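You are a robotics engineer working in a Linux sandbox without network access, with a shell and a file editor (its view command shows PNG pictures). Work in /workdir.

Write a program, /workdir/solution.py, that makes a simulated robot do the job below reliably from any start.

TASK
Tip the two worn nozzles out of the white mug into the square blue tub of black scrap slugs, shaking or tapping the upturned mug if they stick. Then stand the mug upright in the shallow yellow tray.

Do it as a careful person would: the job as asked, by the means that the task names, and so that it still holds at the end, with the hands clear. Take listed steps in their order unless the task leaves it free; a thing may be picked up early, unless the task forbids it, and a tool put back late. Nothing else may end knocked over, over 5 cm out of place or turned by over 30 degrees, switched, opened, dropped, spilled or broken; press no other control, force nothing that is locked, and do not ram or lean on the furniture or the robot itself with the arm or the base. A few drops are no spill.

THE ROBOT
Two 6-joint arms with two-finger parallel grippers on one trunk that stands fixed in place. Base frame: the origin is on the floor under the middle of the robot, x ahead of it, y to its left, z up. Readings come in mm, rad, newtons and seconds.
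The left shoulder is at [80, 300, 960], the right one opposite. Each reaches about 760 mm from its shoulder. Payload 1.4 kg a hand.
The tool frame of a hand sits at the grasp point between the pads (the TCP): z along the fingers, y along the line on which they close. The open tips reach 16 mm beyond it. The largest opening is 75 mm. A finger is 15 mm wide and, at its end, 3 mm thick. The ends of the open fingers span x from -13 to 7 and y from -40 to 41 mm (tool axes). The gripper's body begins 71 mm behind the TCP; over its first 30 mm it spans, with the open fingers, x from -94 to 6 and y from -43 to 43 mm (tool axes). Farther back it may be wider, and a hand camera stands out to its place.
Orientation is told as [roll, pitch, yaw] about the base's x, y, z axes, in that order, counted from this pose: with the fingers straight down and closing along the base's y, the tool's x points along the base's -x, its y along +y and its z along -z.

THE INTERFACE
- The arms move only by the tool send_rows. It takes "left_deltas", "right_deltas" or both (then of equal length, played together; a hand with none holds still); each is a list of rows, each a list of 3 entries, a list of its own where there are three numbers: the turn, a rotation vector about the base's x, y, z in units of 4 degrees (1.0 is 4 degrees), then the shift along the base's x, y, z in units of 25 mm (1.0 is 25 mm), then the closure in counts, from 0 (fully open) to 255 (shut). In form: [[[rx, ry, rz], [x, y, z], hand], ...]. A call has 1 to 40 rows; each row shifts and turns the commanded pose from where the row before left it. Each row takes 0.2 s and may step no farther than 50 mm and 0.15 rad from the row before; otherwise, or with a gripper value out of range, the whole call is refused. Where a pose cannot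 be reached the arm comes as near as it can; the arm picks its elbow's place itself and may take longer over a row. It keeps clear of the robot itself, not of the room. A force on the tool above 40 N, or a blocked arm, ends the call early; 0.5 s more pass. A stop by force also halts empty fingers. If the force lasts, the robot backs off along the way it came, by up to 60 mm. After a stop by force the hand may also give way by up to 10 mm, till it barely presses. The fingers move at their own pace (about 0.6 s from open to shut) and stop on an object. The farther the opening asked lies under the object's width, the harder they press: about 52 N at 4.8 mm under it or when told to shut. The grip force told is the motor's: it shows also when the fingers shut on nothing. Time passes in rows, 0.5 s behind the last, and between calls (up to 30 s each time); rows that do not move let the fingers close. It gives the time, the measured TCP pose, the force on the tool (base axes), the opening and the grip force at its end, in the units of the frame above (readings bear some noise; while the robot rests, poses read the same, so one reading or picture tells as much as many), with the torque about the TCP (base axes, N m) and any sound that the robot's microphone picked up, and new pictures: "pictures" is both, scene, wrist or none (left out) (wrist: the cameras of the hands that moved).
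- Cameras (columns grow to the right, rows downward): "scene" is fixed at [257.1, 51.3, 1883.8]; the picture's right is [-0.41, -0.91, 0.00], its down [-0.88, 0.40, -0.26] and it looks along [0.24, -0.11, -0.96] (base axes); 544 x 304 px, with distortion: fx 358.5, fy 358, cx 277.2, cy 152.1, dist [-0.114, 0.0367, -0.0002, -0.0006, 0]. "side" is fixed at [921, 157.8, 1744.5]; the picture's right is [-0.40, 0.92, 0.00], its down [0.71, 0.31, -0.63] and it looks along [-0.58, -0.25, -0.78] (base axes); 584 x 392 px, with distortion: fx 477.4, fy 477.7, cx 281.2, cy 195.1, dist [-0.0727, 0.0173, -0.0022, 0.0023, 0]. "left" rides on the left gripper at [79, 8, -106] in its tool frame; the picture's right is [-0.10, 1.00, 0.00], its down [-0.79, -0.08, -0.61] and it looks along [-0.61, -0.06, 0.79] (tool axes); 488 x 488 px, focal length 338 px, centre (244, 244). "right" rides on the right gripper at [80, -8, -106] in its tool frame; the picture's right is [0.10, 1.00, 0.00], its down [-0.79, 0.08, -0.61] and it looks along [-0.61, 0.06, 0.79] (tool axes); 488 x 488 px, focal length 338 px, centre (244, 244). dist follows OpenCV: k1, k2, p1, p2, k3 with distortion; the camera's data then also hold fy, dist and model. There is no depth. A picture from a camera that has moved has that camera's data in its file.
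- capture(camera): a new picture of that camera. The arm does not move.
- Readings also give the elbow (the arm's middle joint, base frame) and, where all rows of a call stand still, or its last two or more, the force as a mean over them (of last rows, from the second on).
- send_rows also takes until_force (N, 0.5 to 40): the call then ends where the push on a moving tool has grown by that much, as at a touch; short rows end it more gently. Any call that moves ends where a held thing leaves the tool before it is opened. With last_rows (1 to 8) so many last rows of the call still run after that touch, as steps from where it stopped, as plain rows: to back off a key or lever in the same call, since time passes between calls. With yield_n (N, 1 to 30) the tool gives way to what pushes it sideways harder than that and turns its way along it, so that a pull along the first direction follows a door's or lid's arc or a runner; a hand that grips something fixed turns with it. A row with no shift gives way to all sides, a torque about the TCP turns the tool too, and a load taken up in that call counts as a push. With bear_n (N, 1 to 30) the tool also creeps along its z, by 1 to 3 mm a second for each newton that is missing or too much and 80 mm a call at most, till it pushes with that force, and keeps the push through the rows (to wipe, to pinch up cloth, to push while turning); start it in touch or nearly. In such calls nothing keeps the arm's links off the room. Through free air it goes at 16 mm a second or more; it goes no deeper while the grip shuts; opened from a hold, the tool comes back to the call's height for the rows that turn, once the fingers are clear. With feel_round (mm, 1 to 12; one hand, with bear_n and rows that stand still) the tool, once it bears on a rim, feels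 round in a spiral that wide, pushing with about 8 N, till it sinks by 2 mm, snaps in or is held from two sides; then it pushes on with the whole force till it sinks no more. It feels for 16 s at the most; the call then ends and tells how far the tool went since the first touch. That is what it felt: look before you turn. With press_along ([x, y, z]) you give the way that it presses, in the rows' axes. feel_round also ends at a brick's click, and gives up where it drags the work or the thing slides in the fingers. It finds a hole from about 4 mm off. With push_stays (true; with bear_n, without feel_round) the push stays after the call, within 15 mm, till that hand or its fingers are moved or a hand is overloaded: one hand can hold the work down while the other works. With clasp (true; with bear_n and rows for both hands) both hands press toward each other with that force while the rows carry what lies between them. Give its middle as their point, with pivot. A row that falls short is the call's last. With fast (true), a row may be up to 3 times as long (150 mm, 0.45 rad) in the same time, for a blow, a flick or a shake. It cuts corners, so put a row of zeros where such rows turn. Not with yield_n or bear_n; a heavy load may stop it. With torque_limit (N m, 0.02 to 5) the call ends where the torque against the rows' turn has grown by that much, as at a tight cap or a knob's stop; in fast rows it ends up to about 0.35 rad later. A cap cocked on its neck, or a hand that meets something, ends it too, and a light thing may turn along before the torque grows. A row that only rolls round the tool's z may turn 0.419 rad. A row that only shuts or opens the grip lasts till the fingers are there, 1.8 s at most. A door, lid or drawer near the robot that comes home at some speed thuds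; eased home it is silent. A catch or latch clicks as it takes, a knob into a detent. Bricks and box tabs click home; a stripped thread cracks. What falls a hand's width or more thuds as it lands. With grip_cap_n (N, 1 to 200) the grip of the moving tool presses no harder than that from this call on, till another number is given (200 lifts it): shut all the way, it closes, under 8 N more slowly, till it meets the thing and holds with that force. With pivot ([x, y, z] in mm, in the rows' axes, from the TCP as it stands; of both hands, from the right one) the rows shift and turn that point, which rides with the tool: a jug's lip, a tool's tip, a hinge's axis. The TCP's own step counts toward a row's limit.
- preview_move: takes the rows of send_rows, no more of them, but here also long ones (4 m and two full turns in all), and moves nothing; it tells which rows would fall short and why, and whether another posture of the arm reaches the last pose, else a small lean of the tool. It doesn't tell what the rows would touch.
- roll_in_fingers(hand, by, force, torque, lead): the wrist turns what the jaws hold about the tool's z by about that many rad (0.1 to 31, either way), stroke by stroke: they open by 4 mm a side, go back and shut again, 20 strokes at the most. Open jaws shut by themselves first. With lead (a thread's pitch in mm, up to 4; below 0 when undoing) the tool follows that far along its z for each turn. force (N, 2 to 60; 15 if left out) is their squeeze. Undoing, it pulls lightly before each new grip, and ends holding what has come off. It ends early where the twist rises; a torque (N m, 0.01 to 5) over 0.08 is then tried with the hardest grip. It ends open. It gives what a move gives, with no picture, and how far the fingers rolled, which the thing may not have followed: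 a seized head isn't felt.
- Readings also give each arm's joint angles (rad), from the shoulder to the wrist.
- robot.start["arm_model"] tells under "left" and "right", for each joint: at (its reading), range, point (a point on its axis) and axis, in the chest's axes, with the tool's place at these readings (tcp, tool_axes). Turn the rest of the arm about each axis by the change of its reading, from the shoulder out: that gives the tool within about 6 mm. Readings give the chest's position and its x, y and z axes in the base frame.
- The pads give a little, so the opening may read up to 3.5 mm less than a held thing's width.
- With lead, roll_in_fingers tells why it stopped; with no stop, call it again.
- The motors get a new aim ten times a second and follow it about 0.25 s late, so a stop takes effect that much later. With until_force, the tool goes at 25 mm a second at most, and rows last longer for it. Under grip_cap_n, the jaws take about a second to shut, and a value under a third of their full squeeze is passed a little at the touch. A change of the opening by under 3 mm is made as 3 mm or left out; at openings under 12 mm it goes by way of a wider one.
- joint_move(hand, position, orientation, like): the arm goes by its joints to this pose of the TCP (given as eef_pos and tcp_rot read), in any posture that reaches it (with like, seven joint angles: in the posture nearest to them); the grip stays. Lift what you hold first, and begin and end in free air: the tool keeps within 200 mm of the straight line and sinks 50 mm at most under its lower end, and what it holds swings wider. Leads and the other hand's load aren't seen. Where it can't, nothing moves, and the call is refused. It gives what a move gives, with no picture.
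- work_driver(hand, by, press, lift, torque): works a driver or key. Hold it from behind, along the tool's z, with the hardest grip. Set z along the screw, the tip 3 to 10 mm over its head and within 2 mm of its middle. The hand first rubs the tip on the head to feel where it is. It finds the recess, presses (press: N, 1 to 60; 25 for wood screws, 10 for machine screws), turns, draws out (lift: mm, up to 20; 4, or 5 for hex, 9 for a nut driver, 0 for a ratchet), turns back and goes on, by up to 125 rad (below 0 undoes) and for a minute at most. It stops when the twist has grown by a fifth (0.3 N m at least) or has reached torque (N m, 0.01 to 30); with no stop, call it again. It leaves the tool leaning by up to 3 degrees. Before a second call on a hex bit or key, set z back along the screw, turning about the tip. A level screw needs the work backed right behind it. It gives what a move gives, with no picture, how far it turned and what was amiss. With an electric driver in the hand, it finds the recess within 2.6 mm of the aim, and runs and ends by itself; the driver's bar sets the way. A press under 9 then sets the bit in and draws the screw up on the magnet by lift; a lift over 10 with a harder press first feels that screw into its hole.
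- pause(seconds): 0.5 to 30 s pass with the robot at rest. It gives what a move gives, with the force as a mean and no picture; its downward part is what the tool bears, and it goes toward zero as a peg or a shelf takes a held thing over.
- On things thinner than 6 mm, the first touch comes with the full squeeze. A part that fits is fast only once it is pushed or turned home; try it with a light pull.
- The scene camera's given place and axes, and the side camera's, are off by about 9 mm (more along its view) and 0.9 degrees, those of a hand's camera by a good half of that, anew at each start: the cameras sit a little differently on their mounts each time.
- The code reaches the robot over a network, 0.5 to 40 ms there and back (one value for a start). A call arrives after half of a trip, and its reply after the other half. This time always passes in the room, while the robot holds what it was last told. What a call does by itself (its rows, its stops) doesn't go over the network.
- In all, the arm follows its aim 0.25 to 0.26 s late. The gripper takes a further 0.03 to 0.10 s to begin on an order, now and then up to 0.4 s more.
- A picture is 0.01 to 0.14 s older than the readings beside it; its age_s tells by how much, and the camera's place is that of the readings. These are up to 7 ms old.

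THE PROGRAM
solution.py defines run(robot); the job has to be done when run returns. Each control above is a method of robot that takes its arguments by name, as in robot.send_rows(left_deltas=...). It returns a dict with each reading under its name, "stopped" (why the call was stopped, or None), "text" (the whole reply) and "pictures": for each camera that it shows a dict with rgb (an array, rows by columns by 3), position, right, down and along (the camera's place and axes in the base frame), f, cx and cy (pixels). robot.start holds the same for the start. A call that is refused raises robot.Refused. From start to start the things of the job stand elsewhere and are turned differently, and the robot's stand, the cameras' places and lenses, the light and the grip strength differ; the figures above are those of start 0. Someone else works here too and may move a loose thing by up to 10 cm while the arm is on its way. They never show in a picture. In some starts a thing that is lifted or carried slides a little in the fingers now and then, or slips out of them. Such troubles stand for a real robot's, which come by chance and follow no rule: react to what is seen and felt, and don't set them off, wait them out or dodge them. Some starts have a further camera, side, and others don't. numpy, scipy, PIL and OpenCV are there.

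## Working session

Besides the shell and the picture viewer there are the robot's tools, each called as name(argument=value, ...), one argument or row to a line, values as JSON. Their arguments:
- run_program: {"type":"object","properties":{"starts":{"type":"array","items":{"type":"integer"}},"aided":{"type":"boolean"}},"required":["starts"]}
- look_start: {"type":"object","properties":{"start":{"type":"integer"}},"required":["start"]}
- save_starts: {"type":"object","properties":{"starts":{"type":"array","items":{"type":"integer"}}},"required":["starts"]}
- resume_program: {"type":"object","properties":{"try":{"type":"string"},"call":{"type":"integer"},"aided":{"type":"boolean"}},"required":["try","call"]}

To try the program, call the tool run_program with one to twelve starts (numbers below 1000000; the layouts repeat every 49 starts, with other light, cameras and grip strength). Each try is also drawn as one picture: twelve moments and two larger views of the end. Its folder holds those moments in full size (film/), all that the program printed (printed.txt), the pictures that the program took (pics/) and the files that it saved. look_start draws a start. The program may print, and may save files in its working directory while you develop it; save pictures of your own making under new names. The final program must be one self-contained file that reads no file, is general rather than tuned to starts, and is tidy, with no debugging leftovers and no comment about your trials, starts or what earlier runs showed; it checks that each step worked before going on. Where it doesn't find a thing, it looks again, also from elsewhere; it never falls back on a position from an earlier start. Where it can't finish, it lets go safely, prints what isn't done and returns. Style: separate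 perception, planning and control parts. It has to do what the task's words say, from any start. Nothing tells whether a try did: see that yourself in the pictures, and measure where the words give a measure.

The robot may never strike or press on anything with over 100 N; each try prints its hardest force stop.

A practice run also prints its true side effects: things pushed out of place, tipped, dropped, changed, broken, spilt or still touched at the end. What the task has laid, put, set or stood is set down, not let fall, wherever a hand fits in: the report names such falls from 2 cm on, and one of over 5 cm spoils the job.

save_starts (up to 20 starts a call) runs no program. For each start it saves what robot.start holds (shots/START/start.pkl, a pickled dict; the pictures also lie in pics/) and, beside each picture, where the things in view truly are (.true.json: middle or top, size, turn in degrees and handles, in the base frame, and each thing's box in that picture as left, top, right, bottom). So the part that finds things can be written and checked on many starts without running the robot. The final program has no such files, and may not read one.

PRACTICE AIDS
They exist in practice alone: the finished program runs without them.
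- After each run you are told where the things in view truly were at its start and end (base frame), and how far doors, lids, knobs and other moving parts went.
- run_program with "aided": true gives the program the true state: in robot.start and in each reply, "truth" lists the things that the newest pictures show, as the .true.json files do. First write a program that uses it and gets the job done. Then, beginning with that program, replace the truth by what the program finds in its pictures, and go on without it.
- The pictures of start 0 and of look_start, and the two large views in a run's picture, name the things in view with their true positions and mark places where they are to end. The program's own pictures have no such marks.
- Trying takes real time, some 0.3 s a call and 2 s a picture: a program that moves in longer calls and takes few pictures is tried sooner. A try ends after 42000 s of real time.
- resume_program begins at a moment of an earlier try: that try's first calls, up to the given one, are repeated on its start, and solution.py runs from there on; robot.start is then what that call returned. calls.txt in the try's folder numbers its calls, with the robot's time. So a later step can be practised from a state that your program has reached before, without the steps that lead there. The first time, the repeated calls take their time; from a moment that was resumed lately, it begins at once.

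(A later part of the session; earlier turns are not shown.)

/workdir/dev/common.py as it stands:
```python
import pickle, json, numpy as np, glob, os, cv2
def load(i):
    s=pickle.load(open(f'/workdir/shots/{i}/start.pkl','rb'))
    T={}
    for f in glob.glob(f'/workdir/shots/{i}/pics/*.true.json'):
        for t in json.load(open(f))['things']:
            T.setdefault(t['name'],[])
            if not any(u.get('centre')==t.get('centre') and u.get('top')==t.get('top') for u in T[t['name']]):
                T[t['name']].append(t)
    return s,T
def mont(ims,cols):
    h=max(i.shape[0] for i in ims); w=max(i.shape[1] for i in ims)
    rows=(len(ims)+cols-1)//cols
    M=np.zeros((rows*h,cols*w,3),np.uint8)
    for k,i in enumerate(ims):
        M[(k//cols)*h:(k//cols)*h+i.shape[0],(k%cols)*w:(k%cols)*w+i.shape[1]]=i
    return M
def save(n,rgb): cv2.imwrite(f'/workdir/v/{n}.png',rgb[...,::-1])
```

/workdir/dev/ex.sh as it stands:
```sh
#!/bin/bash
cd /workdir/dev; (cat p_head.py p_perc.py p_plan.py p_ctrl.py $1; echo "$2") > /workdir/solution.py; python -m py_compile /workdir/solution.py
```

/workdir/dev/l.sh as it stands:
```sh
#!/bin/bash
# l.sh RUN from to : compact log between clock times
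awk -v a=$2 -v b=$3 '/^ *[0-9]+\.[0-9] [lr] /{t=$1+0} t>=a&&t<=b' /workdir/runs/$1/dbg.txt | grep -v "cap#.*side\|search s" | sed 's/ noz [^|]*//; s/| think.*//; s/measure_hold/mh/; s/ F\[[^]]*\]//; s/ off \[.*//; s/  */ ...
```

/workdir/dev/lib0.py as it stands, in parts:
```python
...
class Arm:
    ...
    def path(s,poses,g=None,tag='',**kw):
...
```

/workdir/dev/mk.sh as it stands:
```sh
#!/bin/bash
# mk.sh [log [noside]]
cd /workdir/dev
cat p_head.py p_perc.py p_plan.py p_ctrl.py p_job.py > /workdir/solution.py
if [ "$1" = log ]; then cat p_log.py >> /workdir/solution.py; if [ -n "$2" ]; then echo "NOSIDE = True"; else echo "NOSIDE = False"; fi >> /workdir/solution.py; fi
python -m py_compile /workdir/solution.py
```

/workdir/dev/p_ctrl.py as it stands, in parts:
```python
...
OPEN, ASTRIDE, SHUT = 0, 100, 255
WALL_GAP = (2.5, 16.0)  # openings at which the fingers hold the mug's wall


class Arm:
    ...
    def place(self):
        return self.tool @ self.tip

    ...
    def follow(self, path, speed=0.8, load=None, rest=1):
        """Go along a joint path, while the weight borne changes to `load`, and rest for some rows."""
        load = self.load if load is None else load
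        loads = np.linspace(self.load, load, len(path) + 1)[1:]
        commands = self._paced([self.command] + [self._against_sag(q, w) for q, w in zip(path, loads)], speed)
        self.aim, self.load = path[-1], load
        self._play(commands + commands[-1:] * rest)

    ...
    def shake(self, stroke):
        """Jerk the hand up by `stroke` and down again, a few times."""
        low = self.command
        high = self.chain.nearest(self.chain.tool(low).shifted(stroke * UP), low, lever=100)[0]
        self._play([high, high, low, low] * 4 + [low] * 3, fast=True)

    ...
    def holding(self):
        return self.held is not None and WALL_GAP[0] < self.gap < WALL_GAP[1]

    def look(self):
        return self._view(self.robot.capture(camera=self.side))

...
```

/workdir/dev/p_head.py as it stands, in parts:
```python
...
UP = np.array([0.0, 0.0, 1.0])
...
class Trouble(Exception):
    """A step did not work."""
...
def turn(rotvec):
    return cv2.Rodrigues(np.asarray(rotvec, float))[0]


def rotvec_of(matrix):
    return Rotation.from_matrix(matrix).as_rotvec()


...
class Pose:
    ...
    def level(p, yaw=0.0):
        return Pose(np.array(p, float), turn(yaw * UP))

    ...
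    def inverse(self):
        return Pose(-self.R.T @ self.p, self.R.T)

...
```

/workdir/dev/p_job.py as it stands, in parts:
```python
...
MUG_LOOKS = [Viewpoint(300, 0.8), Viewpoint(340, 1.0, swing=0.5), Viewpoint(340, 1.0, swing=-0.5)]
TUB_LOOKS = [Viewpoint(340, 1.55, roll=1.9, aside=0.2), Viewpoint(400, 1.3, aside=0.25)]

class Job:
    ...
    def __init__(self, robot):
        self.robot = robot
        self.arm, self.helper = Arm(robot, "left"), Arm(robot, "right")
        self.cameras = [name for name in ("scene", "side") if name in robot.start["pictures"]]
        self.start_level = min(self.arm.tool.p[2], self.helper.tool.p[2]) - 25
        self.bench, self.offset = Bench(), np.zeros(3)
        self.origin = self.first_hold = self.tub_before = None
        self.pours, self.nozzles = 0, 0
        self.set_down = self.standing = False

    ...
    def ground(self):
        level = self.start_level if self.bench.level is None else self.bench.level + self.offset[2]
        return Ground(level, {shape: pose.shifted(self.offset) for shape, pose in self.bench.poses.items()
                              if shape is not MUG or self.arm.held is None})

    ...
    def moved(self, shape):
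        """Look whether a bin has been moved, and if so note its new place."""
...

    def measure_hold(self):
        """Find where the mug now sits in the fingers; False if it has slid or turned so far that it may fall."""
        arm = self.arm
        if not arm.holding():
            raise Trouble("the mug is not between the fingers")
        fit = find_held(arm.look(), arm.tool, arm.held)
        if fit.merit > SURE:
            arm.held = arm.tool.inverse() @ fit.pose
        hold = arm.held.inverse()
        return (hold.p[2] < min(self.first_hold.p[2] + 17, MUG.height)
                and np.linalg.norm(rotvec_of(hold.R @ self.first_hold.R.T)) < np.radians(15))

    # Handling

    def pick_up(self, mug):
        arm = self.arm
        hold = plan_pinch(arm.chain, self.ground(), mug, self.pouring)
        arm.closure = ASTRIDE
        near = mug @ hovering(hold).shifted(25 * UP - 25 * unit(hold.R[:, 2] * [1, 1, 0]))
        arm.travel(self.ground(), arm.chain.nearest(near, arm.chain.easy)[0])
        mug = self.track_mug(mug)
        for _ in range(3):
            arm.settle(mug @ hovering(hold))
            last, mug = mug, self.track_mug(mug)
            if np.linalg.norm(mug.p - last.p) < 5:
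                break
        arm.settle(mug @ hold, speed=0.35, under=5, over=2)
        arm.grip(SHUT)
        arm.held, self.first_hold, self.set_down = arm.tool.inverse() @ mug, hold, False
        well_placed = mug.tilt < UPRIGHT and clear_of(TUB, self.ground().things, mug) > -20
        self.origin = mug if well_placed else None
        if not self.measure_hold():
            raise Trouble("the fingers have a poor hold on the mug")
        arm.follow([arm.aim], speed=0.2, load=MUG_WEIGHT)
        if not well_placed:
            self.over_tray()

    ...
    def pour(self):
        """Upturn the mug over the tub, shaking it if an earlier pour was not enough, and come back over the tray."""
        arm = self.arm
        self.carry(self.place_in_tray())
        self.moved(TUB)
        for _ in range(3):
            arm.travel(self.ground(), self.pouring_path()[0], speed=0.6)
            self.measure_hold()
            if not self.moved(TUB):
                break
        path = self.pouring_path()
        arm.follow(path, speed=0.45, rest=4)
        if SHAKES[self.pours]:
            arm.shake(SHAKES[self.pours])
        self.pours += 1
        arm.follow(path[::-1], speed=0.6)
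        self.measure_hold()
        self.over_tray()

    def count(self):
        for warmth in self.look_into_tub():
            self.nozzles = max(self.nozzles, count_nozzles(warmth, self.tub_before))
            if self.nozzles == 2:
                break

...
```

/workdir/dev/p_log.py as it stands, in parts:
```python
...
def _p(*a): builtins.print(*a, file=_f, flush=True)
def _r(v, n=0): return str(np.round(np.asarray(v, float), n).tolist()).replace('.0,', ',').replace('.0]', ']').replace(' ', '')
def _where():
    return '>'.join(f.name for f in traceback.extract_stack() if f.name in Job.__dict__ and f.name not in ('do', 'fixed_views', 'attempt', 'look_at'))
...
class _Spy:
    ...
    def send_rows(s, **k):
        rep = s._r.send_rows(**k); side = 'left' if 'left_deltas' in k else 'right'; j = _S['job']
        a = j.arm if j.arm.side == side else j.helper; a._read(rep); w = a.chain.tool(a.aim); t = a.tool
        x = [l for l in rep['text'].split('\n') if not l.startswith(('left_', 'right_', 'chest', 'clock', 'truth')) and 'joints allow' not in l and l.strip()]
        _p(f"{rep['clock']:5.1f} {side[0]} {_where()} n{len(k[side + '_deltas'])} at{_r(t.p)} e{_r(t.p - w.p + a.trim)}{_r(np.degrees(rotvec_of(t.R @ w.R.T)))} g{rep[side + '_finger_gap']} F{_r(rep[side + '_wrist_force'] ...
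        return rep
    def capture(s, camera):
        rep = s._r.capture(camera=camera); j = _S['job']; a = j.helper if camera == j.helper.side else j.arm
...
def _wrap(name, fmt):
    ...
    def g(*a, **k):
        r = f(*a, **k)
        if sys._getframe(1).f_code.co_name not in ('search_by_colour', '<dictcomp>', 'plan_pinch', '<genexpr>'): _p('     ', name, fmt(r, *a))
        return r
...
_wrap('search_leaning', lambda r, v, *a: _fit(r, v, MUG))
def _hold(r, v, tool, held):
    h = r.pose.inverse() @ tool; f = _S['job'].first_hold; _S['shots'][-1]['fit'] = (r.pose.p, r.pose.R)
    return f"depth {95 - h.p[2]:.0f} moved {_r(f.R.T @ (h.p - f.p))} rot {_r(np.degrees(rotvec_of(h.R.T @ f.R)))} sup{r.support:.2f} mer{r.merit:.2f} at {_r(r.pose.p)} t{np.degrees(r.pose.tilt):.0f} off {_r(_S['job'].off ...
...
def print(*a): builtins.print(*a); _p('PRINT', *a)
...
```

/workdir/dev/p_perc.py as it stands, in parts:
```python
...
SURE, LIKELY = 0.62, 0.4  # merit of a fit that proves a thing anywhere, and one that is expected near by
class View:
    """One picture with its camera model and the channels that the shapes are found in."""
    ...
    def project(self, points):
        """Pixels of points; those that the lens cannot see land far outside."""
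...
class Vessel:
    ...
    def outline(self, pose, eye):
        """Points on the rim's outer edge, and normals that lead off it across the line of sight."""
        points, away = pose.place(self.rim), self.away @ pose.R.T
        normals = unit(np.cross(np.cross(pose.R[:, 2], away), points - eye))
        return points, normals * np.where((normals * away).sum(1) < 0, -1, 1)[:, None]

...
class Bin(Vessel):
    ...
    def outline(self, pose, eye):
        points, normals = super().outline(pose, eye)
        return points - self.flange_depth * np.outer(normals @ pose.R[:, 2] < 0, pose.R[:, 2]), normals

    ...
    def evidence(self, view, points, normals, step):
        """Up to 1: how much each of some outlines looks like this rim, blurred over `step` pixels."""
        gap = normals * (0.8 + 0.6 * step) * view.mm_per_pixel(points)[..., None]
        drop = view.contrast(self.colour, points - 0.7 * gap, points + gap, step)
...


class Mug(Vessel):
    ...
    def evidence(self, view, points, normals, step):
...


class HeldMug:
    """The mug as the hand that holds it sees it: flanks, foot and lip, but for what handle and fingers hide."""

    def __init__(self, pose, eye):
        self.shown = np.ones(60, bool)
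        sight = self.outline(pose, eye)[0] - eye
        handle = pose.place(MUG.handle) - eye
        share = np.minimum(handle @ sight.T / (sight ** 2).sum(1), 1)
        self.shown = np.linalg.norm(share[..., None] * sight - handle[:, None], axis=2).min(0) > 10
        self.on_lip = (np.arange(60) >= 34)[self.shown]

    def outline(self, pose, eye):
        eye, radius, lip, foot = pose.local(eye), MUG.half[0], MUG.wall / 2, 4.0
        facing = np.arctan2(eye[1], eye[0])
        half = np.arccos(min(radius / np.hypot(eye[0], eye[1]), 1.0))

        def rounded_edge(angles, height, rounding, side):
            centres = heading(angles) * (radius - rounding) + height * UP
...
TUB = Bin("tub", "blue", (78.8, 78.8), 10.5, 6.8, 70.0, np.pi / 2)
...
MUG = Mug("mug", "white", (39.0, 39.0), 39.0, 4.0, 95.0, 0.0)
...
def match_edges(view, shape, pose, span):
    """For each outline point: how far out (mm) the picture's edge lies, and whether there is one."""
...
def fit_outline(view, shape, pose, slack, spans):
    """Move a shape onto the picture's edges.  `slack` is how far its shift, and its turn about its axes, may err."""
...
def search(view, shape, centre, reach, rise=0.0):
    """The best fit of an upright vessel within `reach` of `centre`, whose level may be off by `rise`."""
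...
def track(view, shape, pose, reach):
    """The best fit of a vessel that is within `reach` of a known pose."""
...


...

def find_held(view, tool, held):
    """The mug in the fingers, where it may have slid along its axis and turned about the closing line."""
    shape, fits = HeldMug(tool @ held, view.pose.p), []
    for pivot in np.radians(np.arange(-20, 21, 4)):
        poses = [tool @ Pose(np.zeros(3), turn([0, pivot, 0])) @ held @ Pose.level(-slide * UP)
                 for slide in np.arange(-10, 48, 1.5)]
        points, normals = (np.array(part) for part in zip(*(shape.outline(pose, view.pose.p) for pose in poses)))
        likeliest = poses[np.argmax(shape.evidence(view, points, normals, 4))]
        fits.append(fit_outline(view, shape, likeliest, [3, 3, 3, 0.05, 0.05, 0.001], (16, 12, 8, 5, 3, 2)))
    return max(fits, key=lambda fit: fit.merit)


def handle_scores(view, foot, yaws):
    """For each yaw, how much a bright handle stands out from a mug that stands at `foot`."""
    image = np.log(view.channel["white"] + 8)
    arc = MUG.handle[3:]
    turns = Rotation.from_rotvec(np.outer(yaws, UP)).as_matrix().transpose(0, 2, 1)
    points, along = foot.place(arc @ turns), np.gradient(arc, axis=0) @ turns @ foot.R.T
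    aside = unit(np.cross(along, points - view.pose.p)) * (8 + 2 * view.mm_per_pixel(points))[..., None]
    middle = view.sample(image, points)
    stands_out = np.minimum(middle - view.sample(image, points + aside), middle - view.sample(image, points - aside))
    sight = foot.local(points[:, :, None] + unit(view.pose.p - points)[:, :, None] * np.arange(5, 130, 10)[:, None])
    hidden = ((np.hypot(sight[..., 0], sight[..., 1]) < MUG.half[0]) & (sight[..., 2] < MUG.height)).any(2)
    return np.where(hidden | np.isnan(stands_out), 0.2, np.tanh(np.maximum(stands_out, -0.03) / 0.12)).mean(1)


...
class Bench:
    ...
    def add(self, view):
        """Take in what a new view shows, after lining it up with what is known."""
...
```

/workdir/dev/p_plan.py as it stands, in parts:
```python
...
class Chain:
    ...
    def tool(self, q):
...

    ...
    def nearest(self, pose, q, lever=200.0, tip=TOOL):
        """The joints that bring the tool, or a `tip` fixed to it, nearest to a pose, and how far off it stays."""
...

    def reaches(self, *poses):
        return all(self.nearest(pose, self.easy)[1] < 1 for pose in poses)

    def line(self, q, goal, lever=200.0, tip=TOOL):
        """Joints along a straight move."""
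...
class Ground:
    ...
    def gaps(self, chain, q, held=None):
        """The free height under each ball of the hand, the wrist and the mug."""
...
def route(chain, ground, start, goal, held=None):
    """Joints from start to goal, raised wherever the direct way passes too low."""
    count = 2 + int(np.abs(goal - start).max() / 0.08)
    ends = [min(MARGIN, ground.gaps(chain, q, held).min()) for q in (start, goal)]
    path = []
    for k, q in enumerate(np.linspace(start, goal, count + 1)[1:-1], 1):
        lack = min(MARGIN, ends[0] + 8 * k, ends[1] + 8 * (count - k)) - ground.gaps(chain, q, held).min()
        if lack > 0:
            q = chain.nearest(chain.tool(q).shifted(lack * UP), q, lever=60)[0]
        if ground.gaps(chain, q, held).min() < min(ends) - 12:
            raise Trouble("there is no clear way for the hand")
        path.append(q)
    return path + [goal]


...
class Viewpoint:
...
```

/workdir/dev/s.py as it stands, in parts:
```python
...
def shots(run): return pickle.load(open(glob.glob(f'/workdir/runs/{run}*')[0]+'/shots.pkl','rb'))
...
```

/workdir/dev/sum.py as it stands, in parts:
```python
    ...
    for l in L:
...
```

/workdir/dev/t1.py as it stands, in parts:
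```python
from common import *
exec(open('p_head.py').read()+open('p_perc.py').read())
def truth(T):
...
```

```bash
cd /workdir/dev && python sum.py 024 | cut -c1-260; ./l.sh 024_start81 24 75 | grep -v "track left\|>track_mug" | cut -c1-130
```

```text
024_start53 P60 30,0 | 31,-2 | N2
024_start64 lean P60 32,0 | N2
024_start67 P60 31,0 -9,-2 <the mug has slid in the fingers> P60 32,0 | 31,-5 29,-9 N2
024_start68 lean P60 32,0 | N2
024_start69 P60 33,-1 | N2
024_start70 P60 31,0 | ?32,-2m0.68 N2
024_start71 P60 29,-1 27,-3 | 25,-6 N2
024_start72 P60 31,0 29,-2 | N2
024_start75 P60 32,-1 | N1 N2
024_start76 P60 32,-1 31,-4 | 26,-5 | 24,-8 N2
024_start80 lean lean P60 30,0 -6,0 <the mug has slid in the fingers> lean P60 32,0 6,-3 <the mug has slid in the fingers> lean lean P60 31,0 14,2 <the mug has slid in the fingers> lean P60 29,0 | 27,-7 N2
024_start81 P60 30,0 ?-6,-6m0.47 ?20,17m0.46 ?21,7m0.47 ?13,12m0.43 | <stopped in row 6 (left hand): the held thing left the tool; th> lean lean lean <the mug is not found standing> lean lean lean <the mug is not found standing> lean lean lean <the mug is not 
 24.4 l locate_mug n13 at[428,204,1078] e[-3,1,2][-0,-0,0] g74.9 
 cap#3 left locate_mug mug [521,226,860] y180 t0
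 search left mug [518,225,867] y0 t0.7 sup0.94 mer0.94 d1.4
 cap#4 scene locate_mug mug [521,226,860] y180 t0
 search left tray [515,94,863] y-1 t3.2 sup0.88 mer0.90 d1.8
 plan_pinch pitch 60 mug [517,223,867] y-180 t0
 28.2 l pick_up n7 at[498,258,1032] e[-2,-2,4][0,-0,-0] g45.8 
 29.9 l pick_up n5 at[523,263,1004] e[-2,-0,5][0,-0,0] g45.8 
 32.3 l pick_up n9 at[526,262,930] e[0,-2,5][0,-1,0] g45.8 
 33.7 l pick_up n4 at[526,262,928] e[0,-2,3][0,-1,0] g45.8 
 35.0 l pick_up n4 at[526,263,927] e[1,-1,2][0,-1,0] g45.8 
 36.7 l pick_up n4 at[526,263,925] e[1,-1,0][1,-1,0] g8.4 
 cap#7 left pick_up>mh mug [522,228,862] y-178 t2
 find_held depth 30 moved [3,0,-3] rot [2,-0,-1] sup0.78 mer0.83 at [524,226,861] t2
 38.7 l pick_up n6 at[526,264,926] e[1,-0,0][0,-1,0] g8.4 
 plan_stand [523,96,865] room 23 True
 40.5 l pour>carry n6 at[534,264,977] e[7,2,1][-0,-2,0] g3.1 
 41.8 l pour>carry n4 at[531,263,977] e[4,2,1][-0,-2,0] g3.1 
 43.1 l pour>carry n4 at[527,262,977] e[0,0,1][-0,-2,0] g3.1 
 cap#8 left pour>carry>mh mug [525,231,864] y179 t6
 find_held depth -6 moved [-18,1,-33] rot [-1,-6,1] sup0.47 mer0.47 at [536,231,874] t9
 45.1 l pour>carry n6 at[524,220,978] e[-6,3,2][0,-2,1] g3.1 
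 cap#9 left pour>carry>mh mug [518,192,864] y173 t7
 find_held depth 20 moved [1,3,-13] rot [-3,17,2] sup0.47 mer0.46 at [502,193,902] t17
 47.0 l pour>carry n6 at[527,181,980] e[-7,8,4][1,-2,1] g3.1 
 48.4 l pour>carry n4 at[528,179,981] e[-6,6,5][1,-1,1] g3.1 
 49.7 l pour>carry n4 at[529,178,982] e[-5,4,6][2,-1,1] g3.1 
 51.1 l pour>carry n4 at[531,175,983] e[-3,2,7][3,-1,1] g3.1 
 cap#10 left pour>carry>mh mug [520,153,868] y166 t12
 find_held depth 21 moved [0,1,-12] rot [-3,7,2] sup0.49 mer0.47 at [518,152,905] t10
 53.0 l pour>carry n6 at[540,128,985] e[2,0,9][2,-2,2] g3.1 
 cap#11 left pour>carry>mh mug [529,109,868] y161 t14
 find_held depth 13 moved [0,0,-21] rot [-3,12,3] sup0.38 mer0.43 at [522,110,898] t14
 cap#12 scene pour>moved mug [529,109,868] y161 t14
 plan_pour [36,46,58,-1,64,-51] [35,60,75,-83,45,-113]
 56.0 l pour n24 at[568,58,1029] e[-22,199,-24][1,47,48] g0.0 stopped in row 6 (left hand): the held thing left the tool; the comm
PRINT Starting afresh: the left arm did not finish a move: stopped in row 6 (left hand): the held thing left the tool; the command
 57.3 l let_go>release n4 at[568,58,1029] e[0,0,1][-0,-0,0] g45.5 
 59.1 l let_go>release n6 at[567,58,1051] e[-1,-0,3][-0,-0,-0] g45.5 
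 60.4 r let_go>park n4 at[302,-448,1058] e[3,2,-3][1,1,0] g74.9 
 65.0 l let_go>park n20 at[305,452,1061] e[5,2,0][0,-0,-1] g45.5 
 69.0 l locate_mug n17 at[463,85,1066] e[-0,-1,2][-0,-0,0] g45.5 
 cap#13 left locate_mug mug [443,125,844] y85 t89
 search left mug [531,-68,875] y0 t4.5 sup0.36 mer0.28 d3.5
 search_leaning left mug [471,-45,866] y0 t12.0 sup0.34 mer0.33 d2.9
 cap#14 scene locate_mug mug [443,125,844] y85 t89
```

View /workdir/runs/024_start81/film.png

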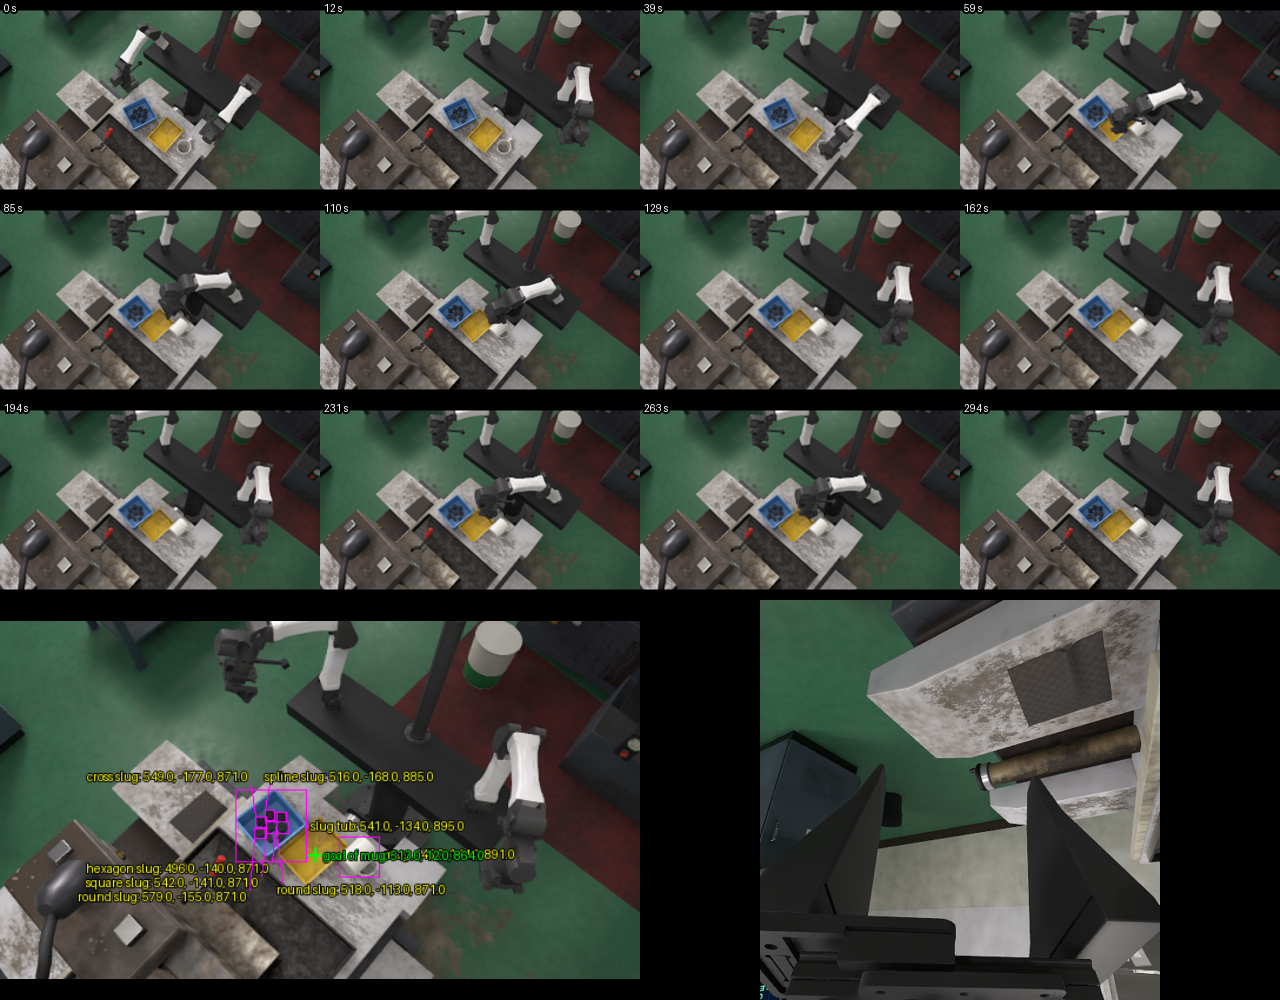

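```bash
cd /workdir/dev && cat > t22.py <<'EOF'
exec(open('t1.py').read())
import sys
ims=[]
for a in sys.argv[1:]:
    d,ks=a.split(':'); S=pickle.load(open(f'/workdir/runs/{d}/shots.pkl','rb'))
    for k in map(int,ks.split(',')):
        s=S[k]; v=View('left',s['pic']); tool=Pose(*s['tool']); v.pose=tool@Pose(*s['mount']); held=Pose(*s['held'])
        f=find_held(v,tool,held); im=np.ascontiguousarray(s['pic']['rgb']).copy(); sh=HeldMug(tool@held,v.pose.p)
        p,n,o,ok=match_edges(v,sh,f.pose,2)
        for q,g in zip(v.project(p),ok): cv2.circle(im,tuple(int(x) for x in q),2,(0,255,0) if g else (255,0,0),-1)
        h=f.pose.inverse()@tool
        cv2.putText(im,f'{d[4:]} #{k} d{95-h.p[2]:.0f} m{f.merit:.2f} g{s["gap"]}',(2,16),0,.6,(255,255,0),2); ims.append(cv2.resize(im,(400,400),interpolation=cv2.INTER_AREA))
save('m',mont(ims,3))
EOF
python t22.py 024_start81:7,8,9 023_start38:11 023_start33:10,11; python - <<'EOF'
import glob,re,collections
T=collections.defaultdict(list)
for f in glob.glob('/workdir/runs/02[1-4]*/dbg.txt'):
    g=None;seen=set()
    for l in open(f):
        if m:=re.search(r'^ *[\d.]+ l .* g([\d.]+)',l): g=float(m[1])
        if (m:=re.search(r'find_held depth (-?\d+).*mer([\d.]+)',l)) and float(m[2])>.62 and (g,int(m[1])//5) not in seen: seen.add((g,int(m[1])//5)); T[int(m[1])//5*5].append(g)
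for k in sorted(T): print(k,len(T[k]),min(T[k]),sorted(T[k])[len(T[k])//2],max(T[k]))
EOF
```

```text
-15 2 3.3 4.4 4.4
-10 3 4.8 4.8 5.2
-5 1 4.8 4.8 4.8
0 1 5.9 5.9 5.9
5 2 5.6 6.0 6.0
10 4 6.5 6.6 7.0
15 4 7.0 7.8 8.1
20 13 6.4 7.7 9.9
25 47 6.8 8.4 10.8
30 56 7.8 9.2 11.0
35 4 9.2 9.6 9.8
```

View /workdir/v/m.png

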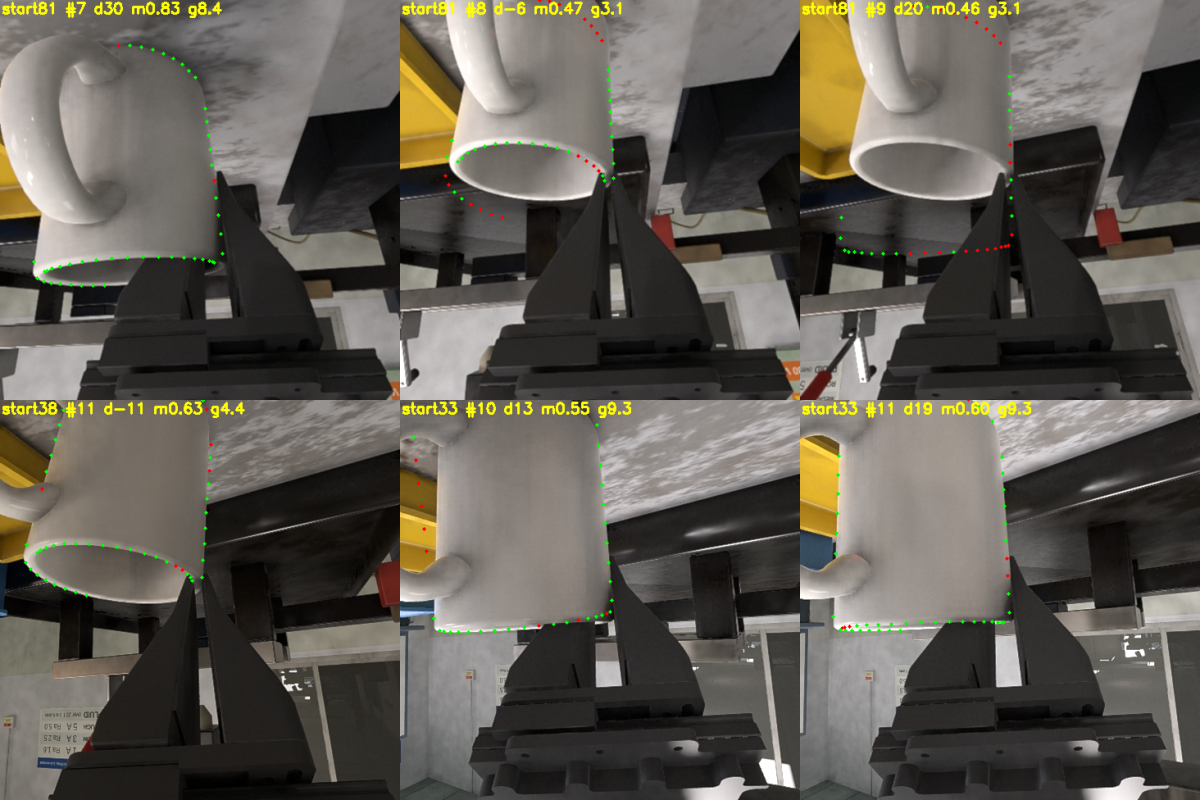

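```bash
cd /workdir/dev && cp p_perc.py /tmp/p_perc_old.py && python - <<'EOF'
def sub(f, a, b):
    s=open(f).read(); assert s.count(a)==1,(f,a,s.count(a)); open(f,'w').write(s.replace(a,b))
sub('p_perc.py','''    """The mug as the hand that holds it sees it: flanks, foot and lip, but for what handle and fingers hide."""

    def __init__(self, pose, eye):
        self.shown = np.ones(60, bool)
        sight = self.outline(pose, eye)[0] - eye
        handle = pose.place(MUG.handle) - eye
        share = np.minimum(handle @ sight.T / (sight ** 2).sum(1), 1)
        self.shown = np.linalg.norm(share[..., None] * sight - handle[:, None], axis=2).min(0) > 10
''','''    """The mug as the hand that holds it sees it: flanks, foot and lip, as far as they are in sight."""

    def __init__(self, pose, view):
        self.shown = np.ones(60, bool)
        points = self.outline(pose, view.pose.p)[0]
        sight, handle = points - view.pose.p, pose.place(MUG.handle) - view.pose.p
        share = np.minimum(handle @ sight.T / (sight ** 2).sum(1), 1)
        self.shown = np.linalg.norm(share[..., None] * sight - handle[:, None], axis=2).min(0) > 10
        self.shown &= np.all(np.abs(view.project(points) - view.centre) < view.centre - 6, axis=1)
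''')
s=open('p_perc.py').read()
a=s.index('def find_held'); b=s.index('def handle_scores')
s=s[:a]+'''def held_at(held, depth, pivot=0.0):
    """A hold after the mug has slid along its axis to another depth and turned about the closing line."""
    return Pose(np.zeros(3), turn([0, pivot, 0])) @ held @ Pose.level((depth - depth_of(held)) * UP)


def depth_of(held):
    """How far the tool lies under the held mug's rim."""
    return MUG.height - held.inverse().p[2]


def find_held(view, tool, held, depths):
    """The mug in the fingers, at one of some depths; in doubt, it has turned the least."""
    fits = [track(view, MUG, tool @ held_at(held, min(depths) + 8), 20)] if min(depths) < 0 else []
    for band in np.array_split(depths, 1 + len(depths) // 12):
        for pivot in np.radians(np.arange(-20, 21, 4)):
            poses = [tool @ held_at(held, depth, pivot) for depth in band]
            shape = HeldMug(poses[len(poses) // 2], view)
            points, normals = (np.array(part) for part in zip(*(shape.outline(pose, view.pose.p) for pose in poses)))
            likeliest = poses[np.argmax(shape.evidence(view, points, normals, 4))]
            fits.append(fit_outline(view, shape, likeliest, [3, 3, 3, 0.05, 0.05, 0.001], (16, 12, 8, 5, 3, 2)))
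    return max(fits, key=lambda fit: fit.merit - 0.2 * np.linalg.norm(fit.pose.R[:, 2] - (tool @ held).R[:, 2]))


'''+s[b:]
open('p_perc.py','w').write(s)
EOF
cat > t23.py <<'EOF'
exec(open('t1.py').read())
import sys,time
from multiprocessing import Pool
def one(d):
    S=pickle.load(open(d+'/shots.pkl','rb')); o=[]
    for k,s in enumerate(S):
        if 'fit' not in s: continue
        v=View('left',s['pic']); tool=Pose(*s['tool']); v.pose=tool@Pose(*s['mount']); held=Pose(*s['held']); t=time.process_time()
        deep=depth_of(held)+10 if s['gap']>5.5 else 6
        f=find_held(v,tool,held,np.arange(-16,max(deep,6),1.5)); old=Pose(*s['fit'])
        o.append((d.split('/')[-1],k,round(f.merit,2),round(depth_of(tool.inverse()@f.pose)),round(depth_of(tool.inverse()@old)),round(np.degrees(np.linalg.norm(f.pose.R[:,2]-old.R[:,2]))),s['gap'],round(time.process_time()-t,1)))
    return o
with Pool(40) as p: R=sum(p.map(one,sorted(sum((glob.glob(f'/workdir/runs/{r}*') for r in sys.argv[1:]),[]))),[])
print(len(R),np.percentile([r[2] for r in R],[1,5,25,50]),np.mean([r[-1] for r in R]))
for r in R:
    if r[2]<.66 or abs(r[3]-r[4])>2 or r[5]>3: print(*r[:-1])
EOF
OMP_NUM_THREADS=1 python t23.py 021 022 023 024
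```

```text
462 [0.5861 0.7105 0.8    0.84  ] 0.36190476190476195
021_start1 20 0.69 42 35 17 9.8
022_start2 11 0.79 25 30 7 9.9
022_start33 20 0.74 0 3 4 7.1
022_start33 24 0.61 0 1 3 7.1
022_start38 29 0.18 30 29 28 11.7
022_start38 30 0.61 17 17 0 11.4
022_start38 31 0.58 17 17 1 11.4
022_start38 32 0.54 18 17 1 11.4
022_start38 33 0.8 12 17 6 11.4
022_start38 45 0.55 7 26 33 10.1
022_start38 51 0.66 5 13 17 9.5
022_start38 56 0.61 11 12 5 7.0
022_start38 59 0.59 11 13 12 6.6
023_start33 11 0.78 13 19 10 9.3
023_start33 12 0.76 11 19 12 9.3
023_start38 20 0.75 22 27 6 9.7
024_start81 8 0.77 -14 -6 11 3.1
024_start81 9 0.74 -15 20 12 3.1
024_start81 10 0.72 -14 21 4 3.1
024_start81 11 0.53 -5 13 18 3.1
```

```bash
cd /workdir/dev && sed -i 's/fit.merit - 0.2 \* np.linalg.norm(fit.pose.R/fit.merit - 0.7 * np.linalg.norm(fit.pose.R/' p_perc.py && sed -i 's/depth_of(held)+10/depth_of(held)+7/' t23.py && OMP_NUM_THREADS=1 python t23.py 021 022 023 024; grep -h "cap#\(20\|24\) " ../runs/022_start33/dbg.txt ../runs/023_start38/dbg.txt | cut -c1-150
```

```text
462 [0.5661 0.7005 0.8    0.84  ] 0.34372294372294376
021_start1 20 0.63 34 35 1 9.8
022_start2 11 0.78 25 30 7 9.9
022_start33 24 0.52 7 1 11 7.1
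022_start38 29 0.11 10 29 21 11.7
022_start38 30 0.62 17 17 0 11.4
022_start38 31 0.62 17 17 1 11.4
022_start38 32 0.59 17 17 1 11.4
022_start38 33 0.79 13 17 5 11.4
022_start38 45 0.52 13 26 21 10.1
022_start38 51 0.58 13 13 1 9.5
022_start38 56 0.56 11 12 0 7.0
022_start38 59 0.57 11 13 12 6.6
024_start81 8 0.77 -14 -6 11 3.1
024_start81 9 0.74 -15 20 12 3.1
024_start81 10 0.72 -14 21 4 3.1
024_start81 11 0.53 -5 13 18 3.1
   cap#20 left pour>carry>measure_hold mug [569,-76,906] y-164 t1 noz [582,-87,923] [552,-77,924] | think [566,-71,912] t1
   cap#24 left pour>measure_hold mug [597,-254,970] y148 t54 noz [605,-273,1008] [606,-247,1000] | think [629,-256,1016] t56
   cap#20 left pour>carry>measure_hold mug [598,134,914] y-172 t1 noz [577,131,932] | think [599,131,916] t1
   cap#24 scene pour>moved mug [576,-1,916] y178 t6 noz [581,-21,936] [561,0,933] | think [580,-5,918] t6
```

```bash
cd /workdir/dev && python - <<'EOF'
def sub(f, a, b):
    s=open(f).read(); assert s.count(a)==1,(f,a,s.count(a)); open(f,'w').write(s.replace(a,b))
s=open('p_job.py').read()
a=s.index('    def measure_hold'); b=s.index('    # Handling')
s=s[:a]+'''    def measure_hold(self):
        """Find where the mug now sits in the fingers; False if it may have slid or turned far enough to fall."""
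        arm = self.arm
        if not arm.holding():
            raise Trouble("the mug is not between the fingers")
        if arm.by_the_tips():
            arm.held = held_at(arm.held, min(depth_of(arm.held), -6))
        fit = find_held(arm.look(), arm.tool, arm.held, np.arange(-16, depth_of(arm.held) + 8, 1.5))
        shifted = abs(arm.gap - self.known_gap) > 0.6
        if fit.merit > (LIKELY if shifted else SURE):
            arm.held, self.known_gap = arm.tool.inverse() @ fit.pose, arm.gap
        elif shifted:
            return False
        return (not arm.by_the_tips() and depth_of(arm.held) > max(depth_of(self.planned_hold) - 17, 0)
                and np.linalg.norm(rotvec_of(arm.held.R @ self.planned_hold.R.T)) < np.radians(15))

'''+s[b:]
open('p_job.py','w').write(s)
sub('p_job.py',"self.origin = self.first_hold = self.tub_before = None","self.origin = self.planned_hold = self.known_gap = self.tub_before = None")
sub('p_job.py',"arm.held, self.first_hold, self.set_down = arm.tool.inverse() @ mug, hold, False",
 "arm.held, self.planned_hold = arm.tool.inverse() @ mug, hold.inverse()\n        self.known_gap, self.set_down = arm.gap, False")
sub('p_job.py','''            self.measure_hold()
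            if not self.moved(TUB):
''','''            if not self.measure_hold() and arm.by_the_tips():
                raise Trouble("the mug has slid to the fingertips")
            if not self.moved(TUB):
''')
sub('p_ctrl.py','''WALL_GAP = (2.5, 16.0)  # openings at which the fingers hold the mug's wall
''','''WALL_GAP = (1.5, 16.0)  # openings at which the fingers hold the mug's wall
TIPS_GAP = 5.5          # under this they span so little of its curve that only their tips are on it
''')
sub('p_ctrl.py','''    def look(self):''','''    def by_the_tips(self):
        return self.gap < TIPS_GAP

    def look(self):''')
sub('p_log.py',"def _hold(r, v, tool, held):","def _hold(r, v, tool, held, *a):")
sub('p_log.py',"_S['job'].first_hold;","_S['job'].planned_hold.inverse();")
sub('p_log.py',"not in ('search_by_colour',","not in ('find_held', 'search_by_colour',")
EOF
./l.sh 024_start72 48 78 | cut -c1-130; python - <<'EOF'
import pickle
for s in pickle.load(open('/workdir/runs/024_start72/shots.pkl','rb')):
    print([ (s['where'][-12:],t['centre'][:2]) for t in s['truth'] or [] if t['name']=='slug tub'],end='')
EOF
OMP_NUM_THREADS=1 python t17.py 024
```

```text
 48.9 l pour>carry n6 at[465,62,985] e[2,1,4][-1,-1,1] g9.0 
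 cap#11 left pour>carry>mh mug [448,39,910] y166 t2
 find_held depth 29 moved [4,-1,-4] rot [3,-2,-1] sup0.79 mer0.82 at [448,31,920] t3
 cap#12 scene pour>moved mug [448,39,910] y166 t2
 plan_pour [41,55,42,6,72,-48] [40,69,56,-70,48,-113]
 54.3 l pour n21 at[592,-180,1074] e[-0,2,16][-1,-1,0] g9.0 
 cap#13 left pour>mh mug [585,-200,958] y97 t53
 find_held depth 30 moved [4,-1,-3] rot [3,-2,-0] sup0.83 mer0.82 at [614,-220,1015] t57
 cap#14 scene pour>moved mug [585,-200,958] y97 t53
 plan_pour [41,55,41,6,73,-48] [40,68,56,-70,48,-113]
 63.1 l pour n38 at[525,-194,1119] e[-3,-1,8][-0,-0,-0] g8.8 ['heard: thud, thud']
 69.0 l pour n27 at[594,-185,1048] e[2,-4,-10][0,-0,-0] g8.8 
 cap#15 left pour>mh mug [585,-203,930] y98 t51
 find_held depth 30 moved [4,-1,-4] rot [4,-2,-0] sup0.83 mer0.80 at [614,-223,987] t55
 plan_stand [436,33,870] room 21 True
 74.1 l pour>over_tray n21 at[460,56,981] e[3,-5,-1][-0,-0,-1] g8.8 
 cap#16 left pour>over_tray>mh mug [440,33,906] y162 t0
 find_held depth 29 moved [4,-1,-4] rot [4,-2,-1] sup0.81 mer0.82 at [439,28,915] t0
 cap#17 scene count>look_into_tub>moved mug [440,33,906] y162 t0
[('survey', [547.0, -189.0])][('to_tub>moved', [547.0, -189.0])][('ook_into_tub', [547.0, -189.0])][('locate_mug', [547.0, -189.0])][('locate_mug', [547.0, -189.0])][('up>track_mug', [547.0, -189.0])][('up>track_mug', [547.0, -189.0])][('measure_hold', [547.0, -189.0])][('measure_hold', [547.0, -189.0])][('measure_hold', [547.0, -189.0])][('measure_hold', [547.0, -189.0])][('measure_hold', [547.0, -189.0])][('pour>moved', [547.0, -189.0])][('measure_hold', [547.0, -189.0])][('pour>moved', [547.0, -189.0])][('measure_hold', [544.0, -186.0])][('measure_hold', [544.0, -186.0])][('to_tub>moved', [544.0, -186.0])][('ook_into_tub', [544.0, -186.0])][('measure_hold',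 [544.0, -186.0])][('stand>moved', [544.0, -186.0])][('measure_hold', [544.0, -186.0])][('locate_mug', [544.0, -186.0])][('locate_mug', [544.0, -186.0])]
```

View /workdir/v/m.png

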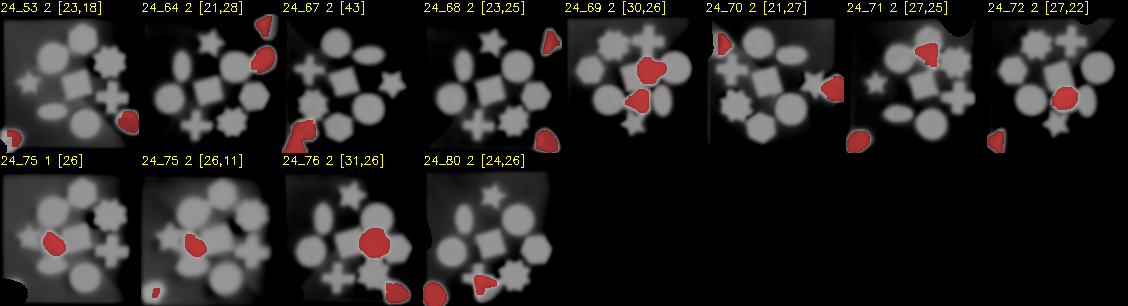

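```bash
cd /workdir/dev && python - <<'EOF'
def sub(f, a, b):
    s=open(f).read(); assert s.count(a)==1,(f,a,s.count(a)); open(f,'w').write(s.replace(a,b))
sub('p_plan.py','''    def reaches(self''','''    def raised(self, q, height):
        return self.nearest(self.tool(q).shifted(height * UP), q, lever=60)[0]

    def reaches(self''')
sub('p_plan.py',"q = chain.nearest(chain.tool(q).shifted(lack * UP), q, lever=60)[0]","q = chain.raised(q, lack)")
sub('p_ctrl.py','''        low = self.command
        high = self.chain.nearest(self.chain.tool(low).shifted(stroke * UP), low, lever=100)[0]
''','''        low, high = self.command, self.chain.raised(self.command, stroke)
''')
sub('p_job.py',"arm.follow(path[::-1], speed=0.6)","arm.follow([arm.chain.raised(q, 15) for q in path[::-1]], speed=0.6)")
sub('p_job.py',"Viewpoint(340, 1.55, roll=1.9, aside=0.2)","Viewpoint(350, 1.55, roll=1.9, aside=0.27)")
sub('p_log.py','''        return rep
    def capture''','''        T = {t['name']: t for t in rep.get('truth') or []}
        if side == 'left' and a.held is not None and _where().split('>')[-1] == 'pour' and 'mug' in T and 'slug tub' in T:
            g = j.ground(); tub = np.array(T['slug tub']['centre']); m = a.place
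            _p('      POUR err', _r(np.array(T['mug']['centre']) - tub - (m.place([19, 0, 47.5]) - g.things[TUB].p - 35 * UP)), 'tilt', T['mug']['tilt'], f'{np.degrees(m.tilt):.0f} gap {g.gaps(a.chain, a.joints, a.held).min():.0f} tub', _r(tub[:2]))
        return rep
    def capture''')
EOF
./mk.sh log noside
```

```text
(no output)
```

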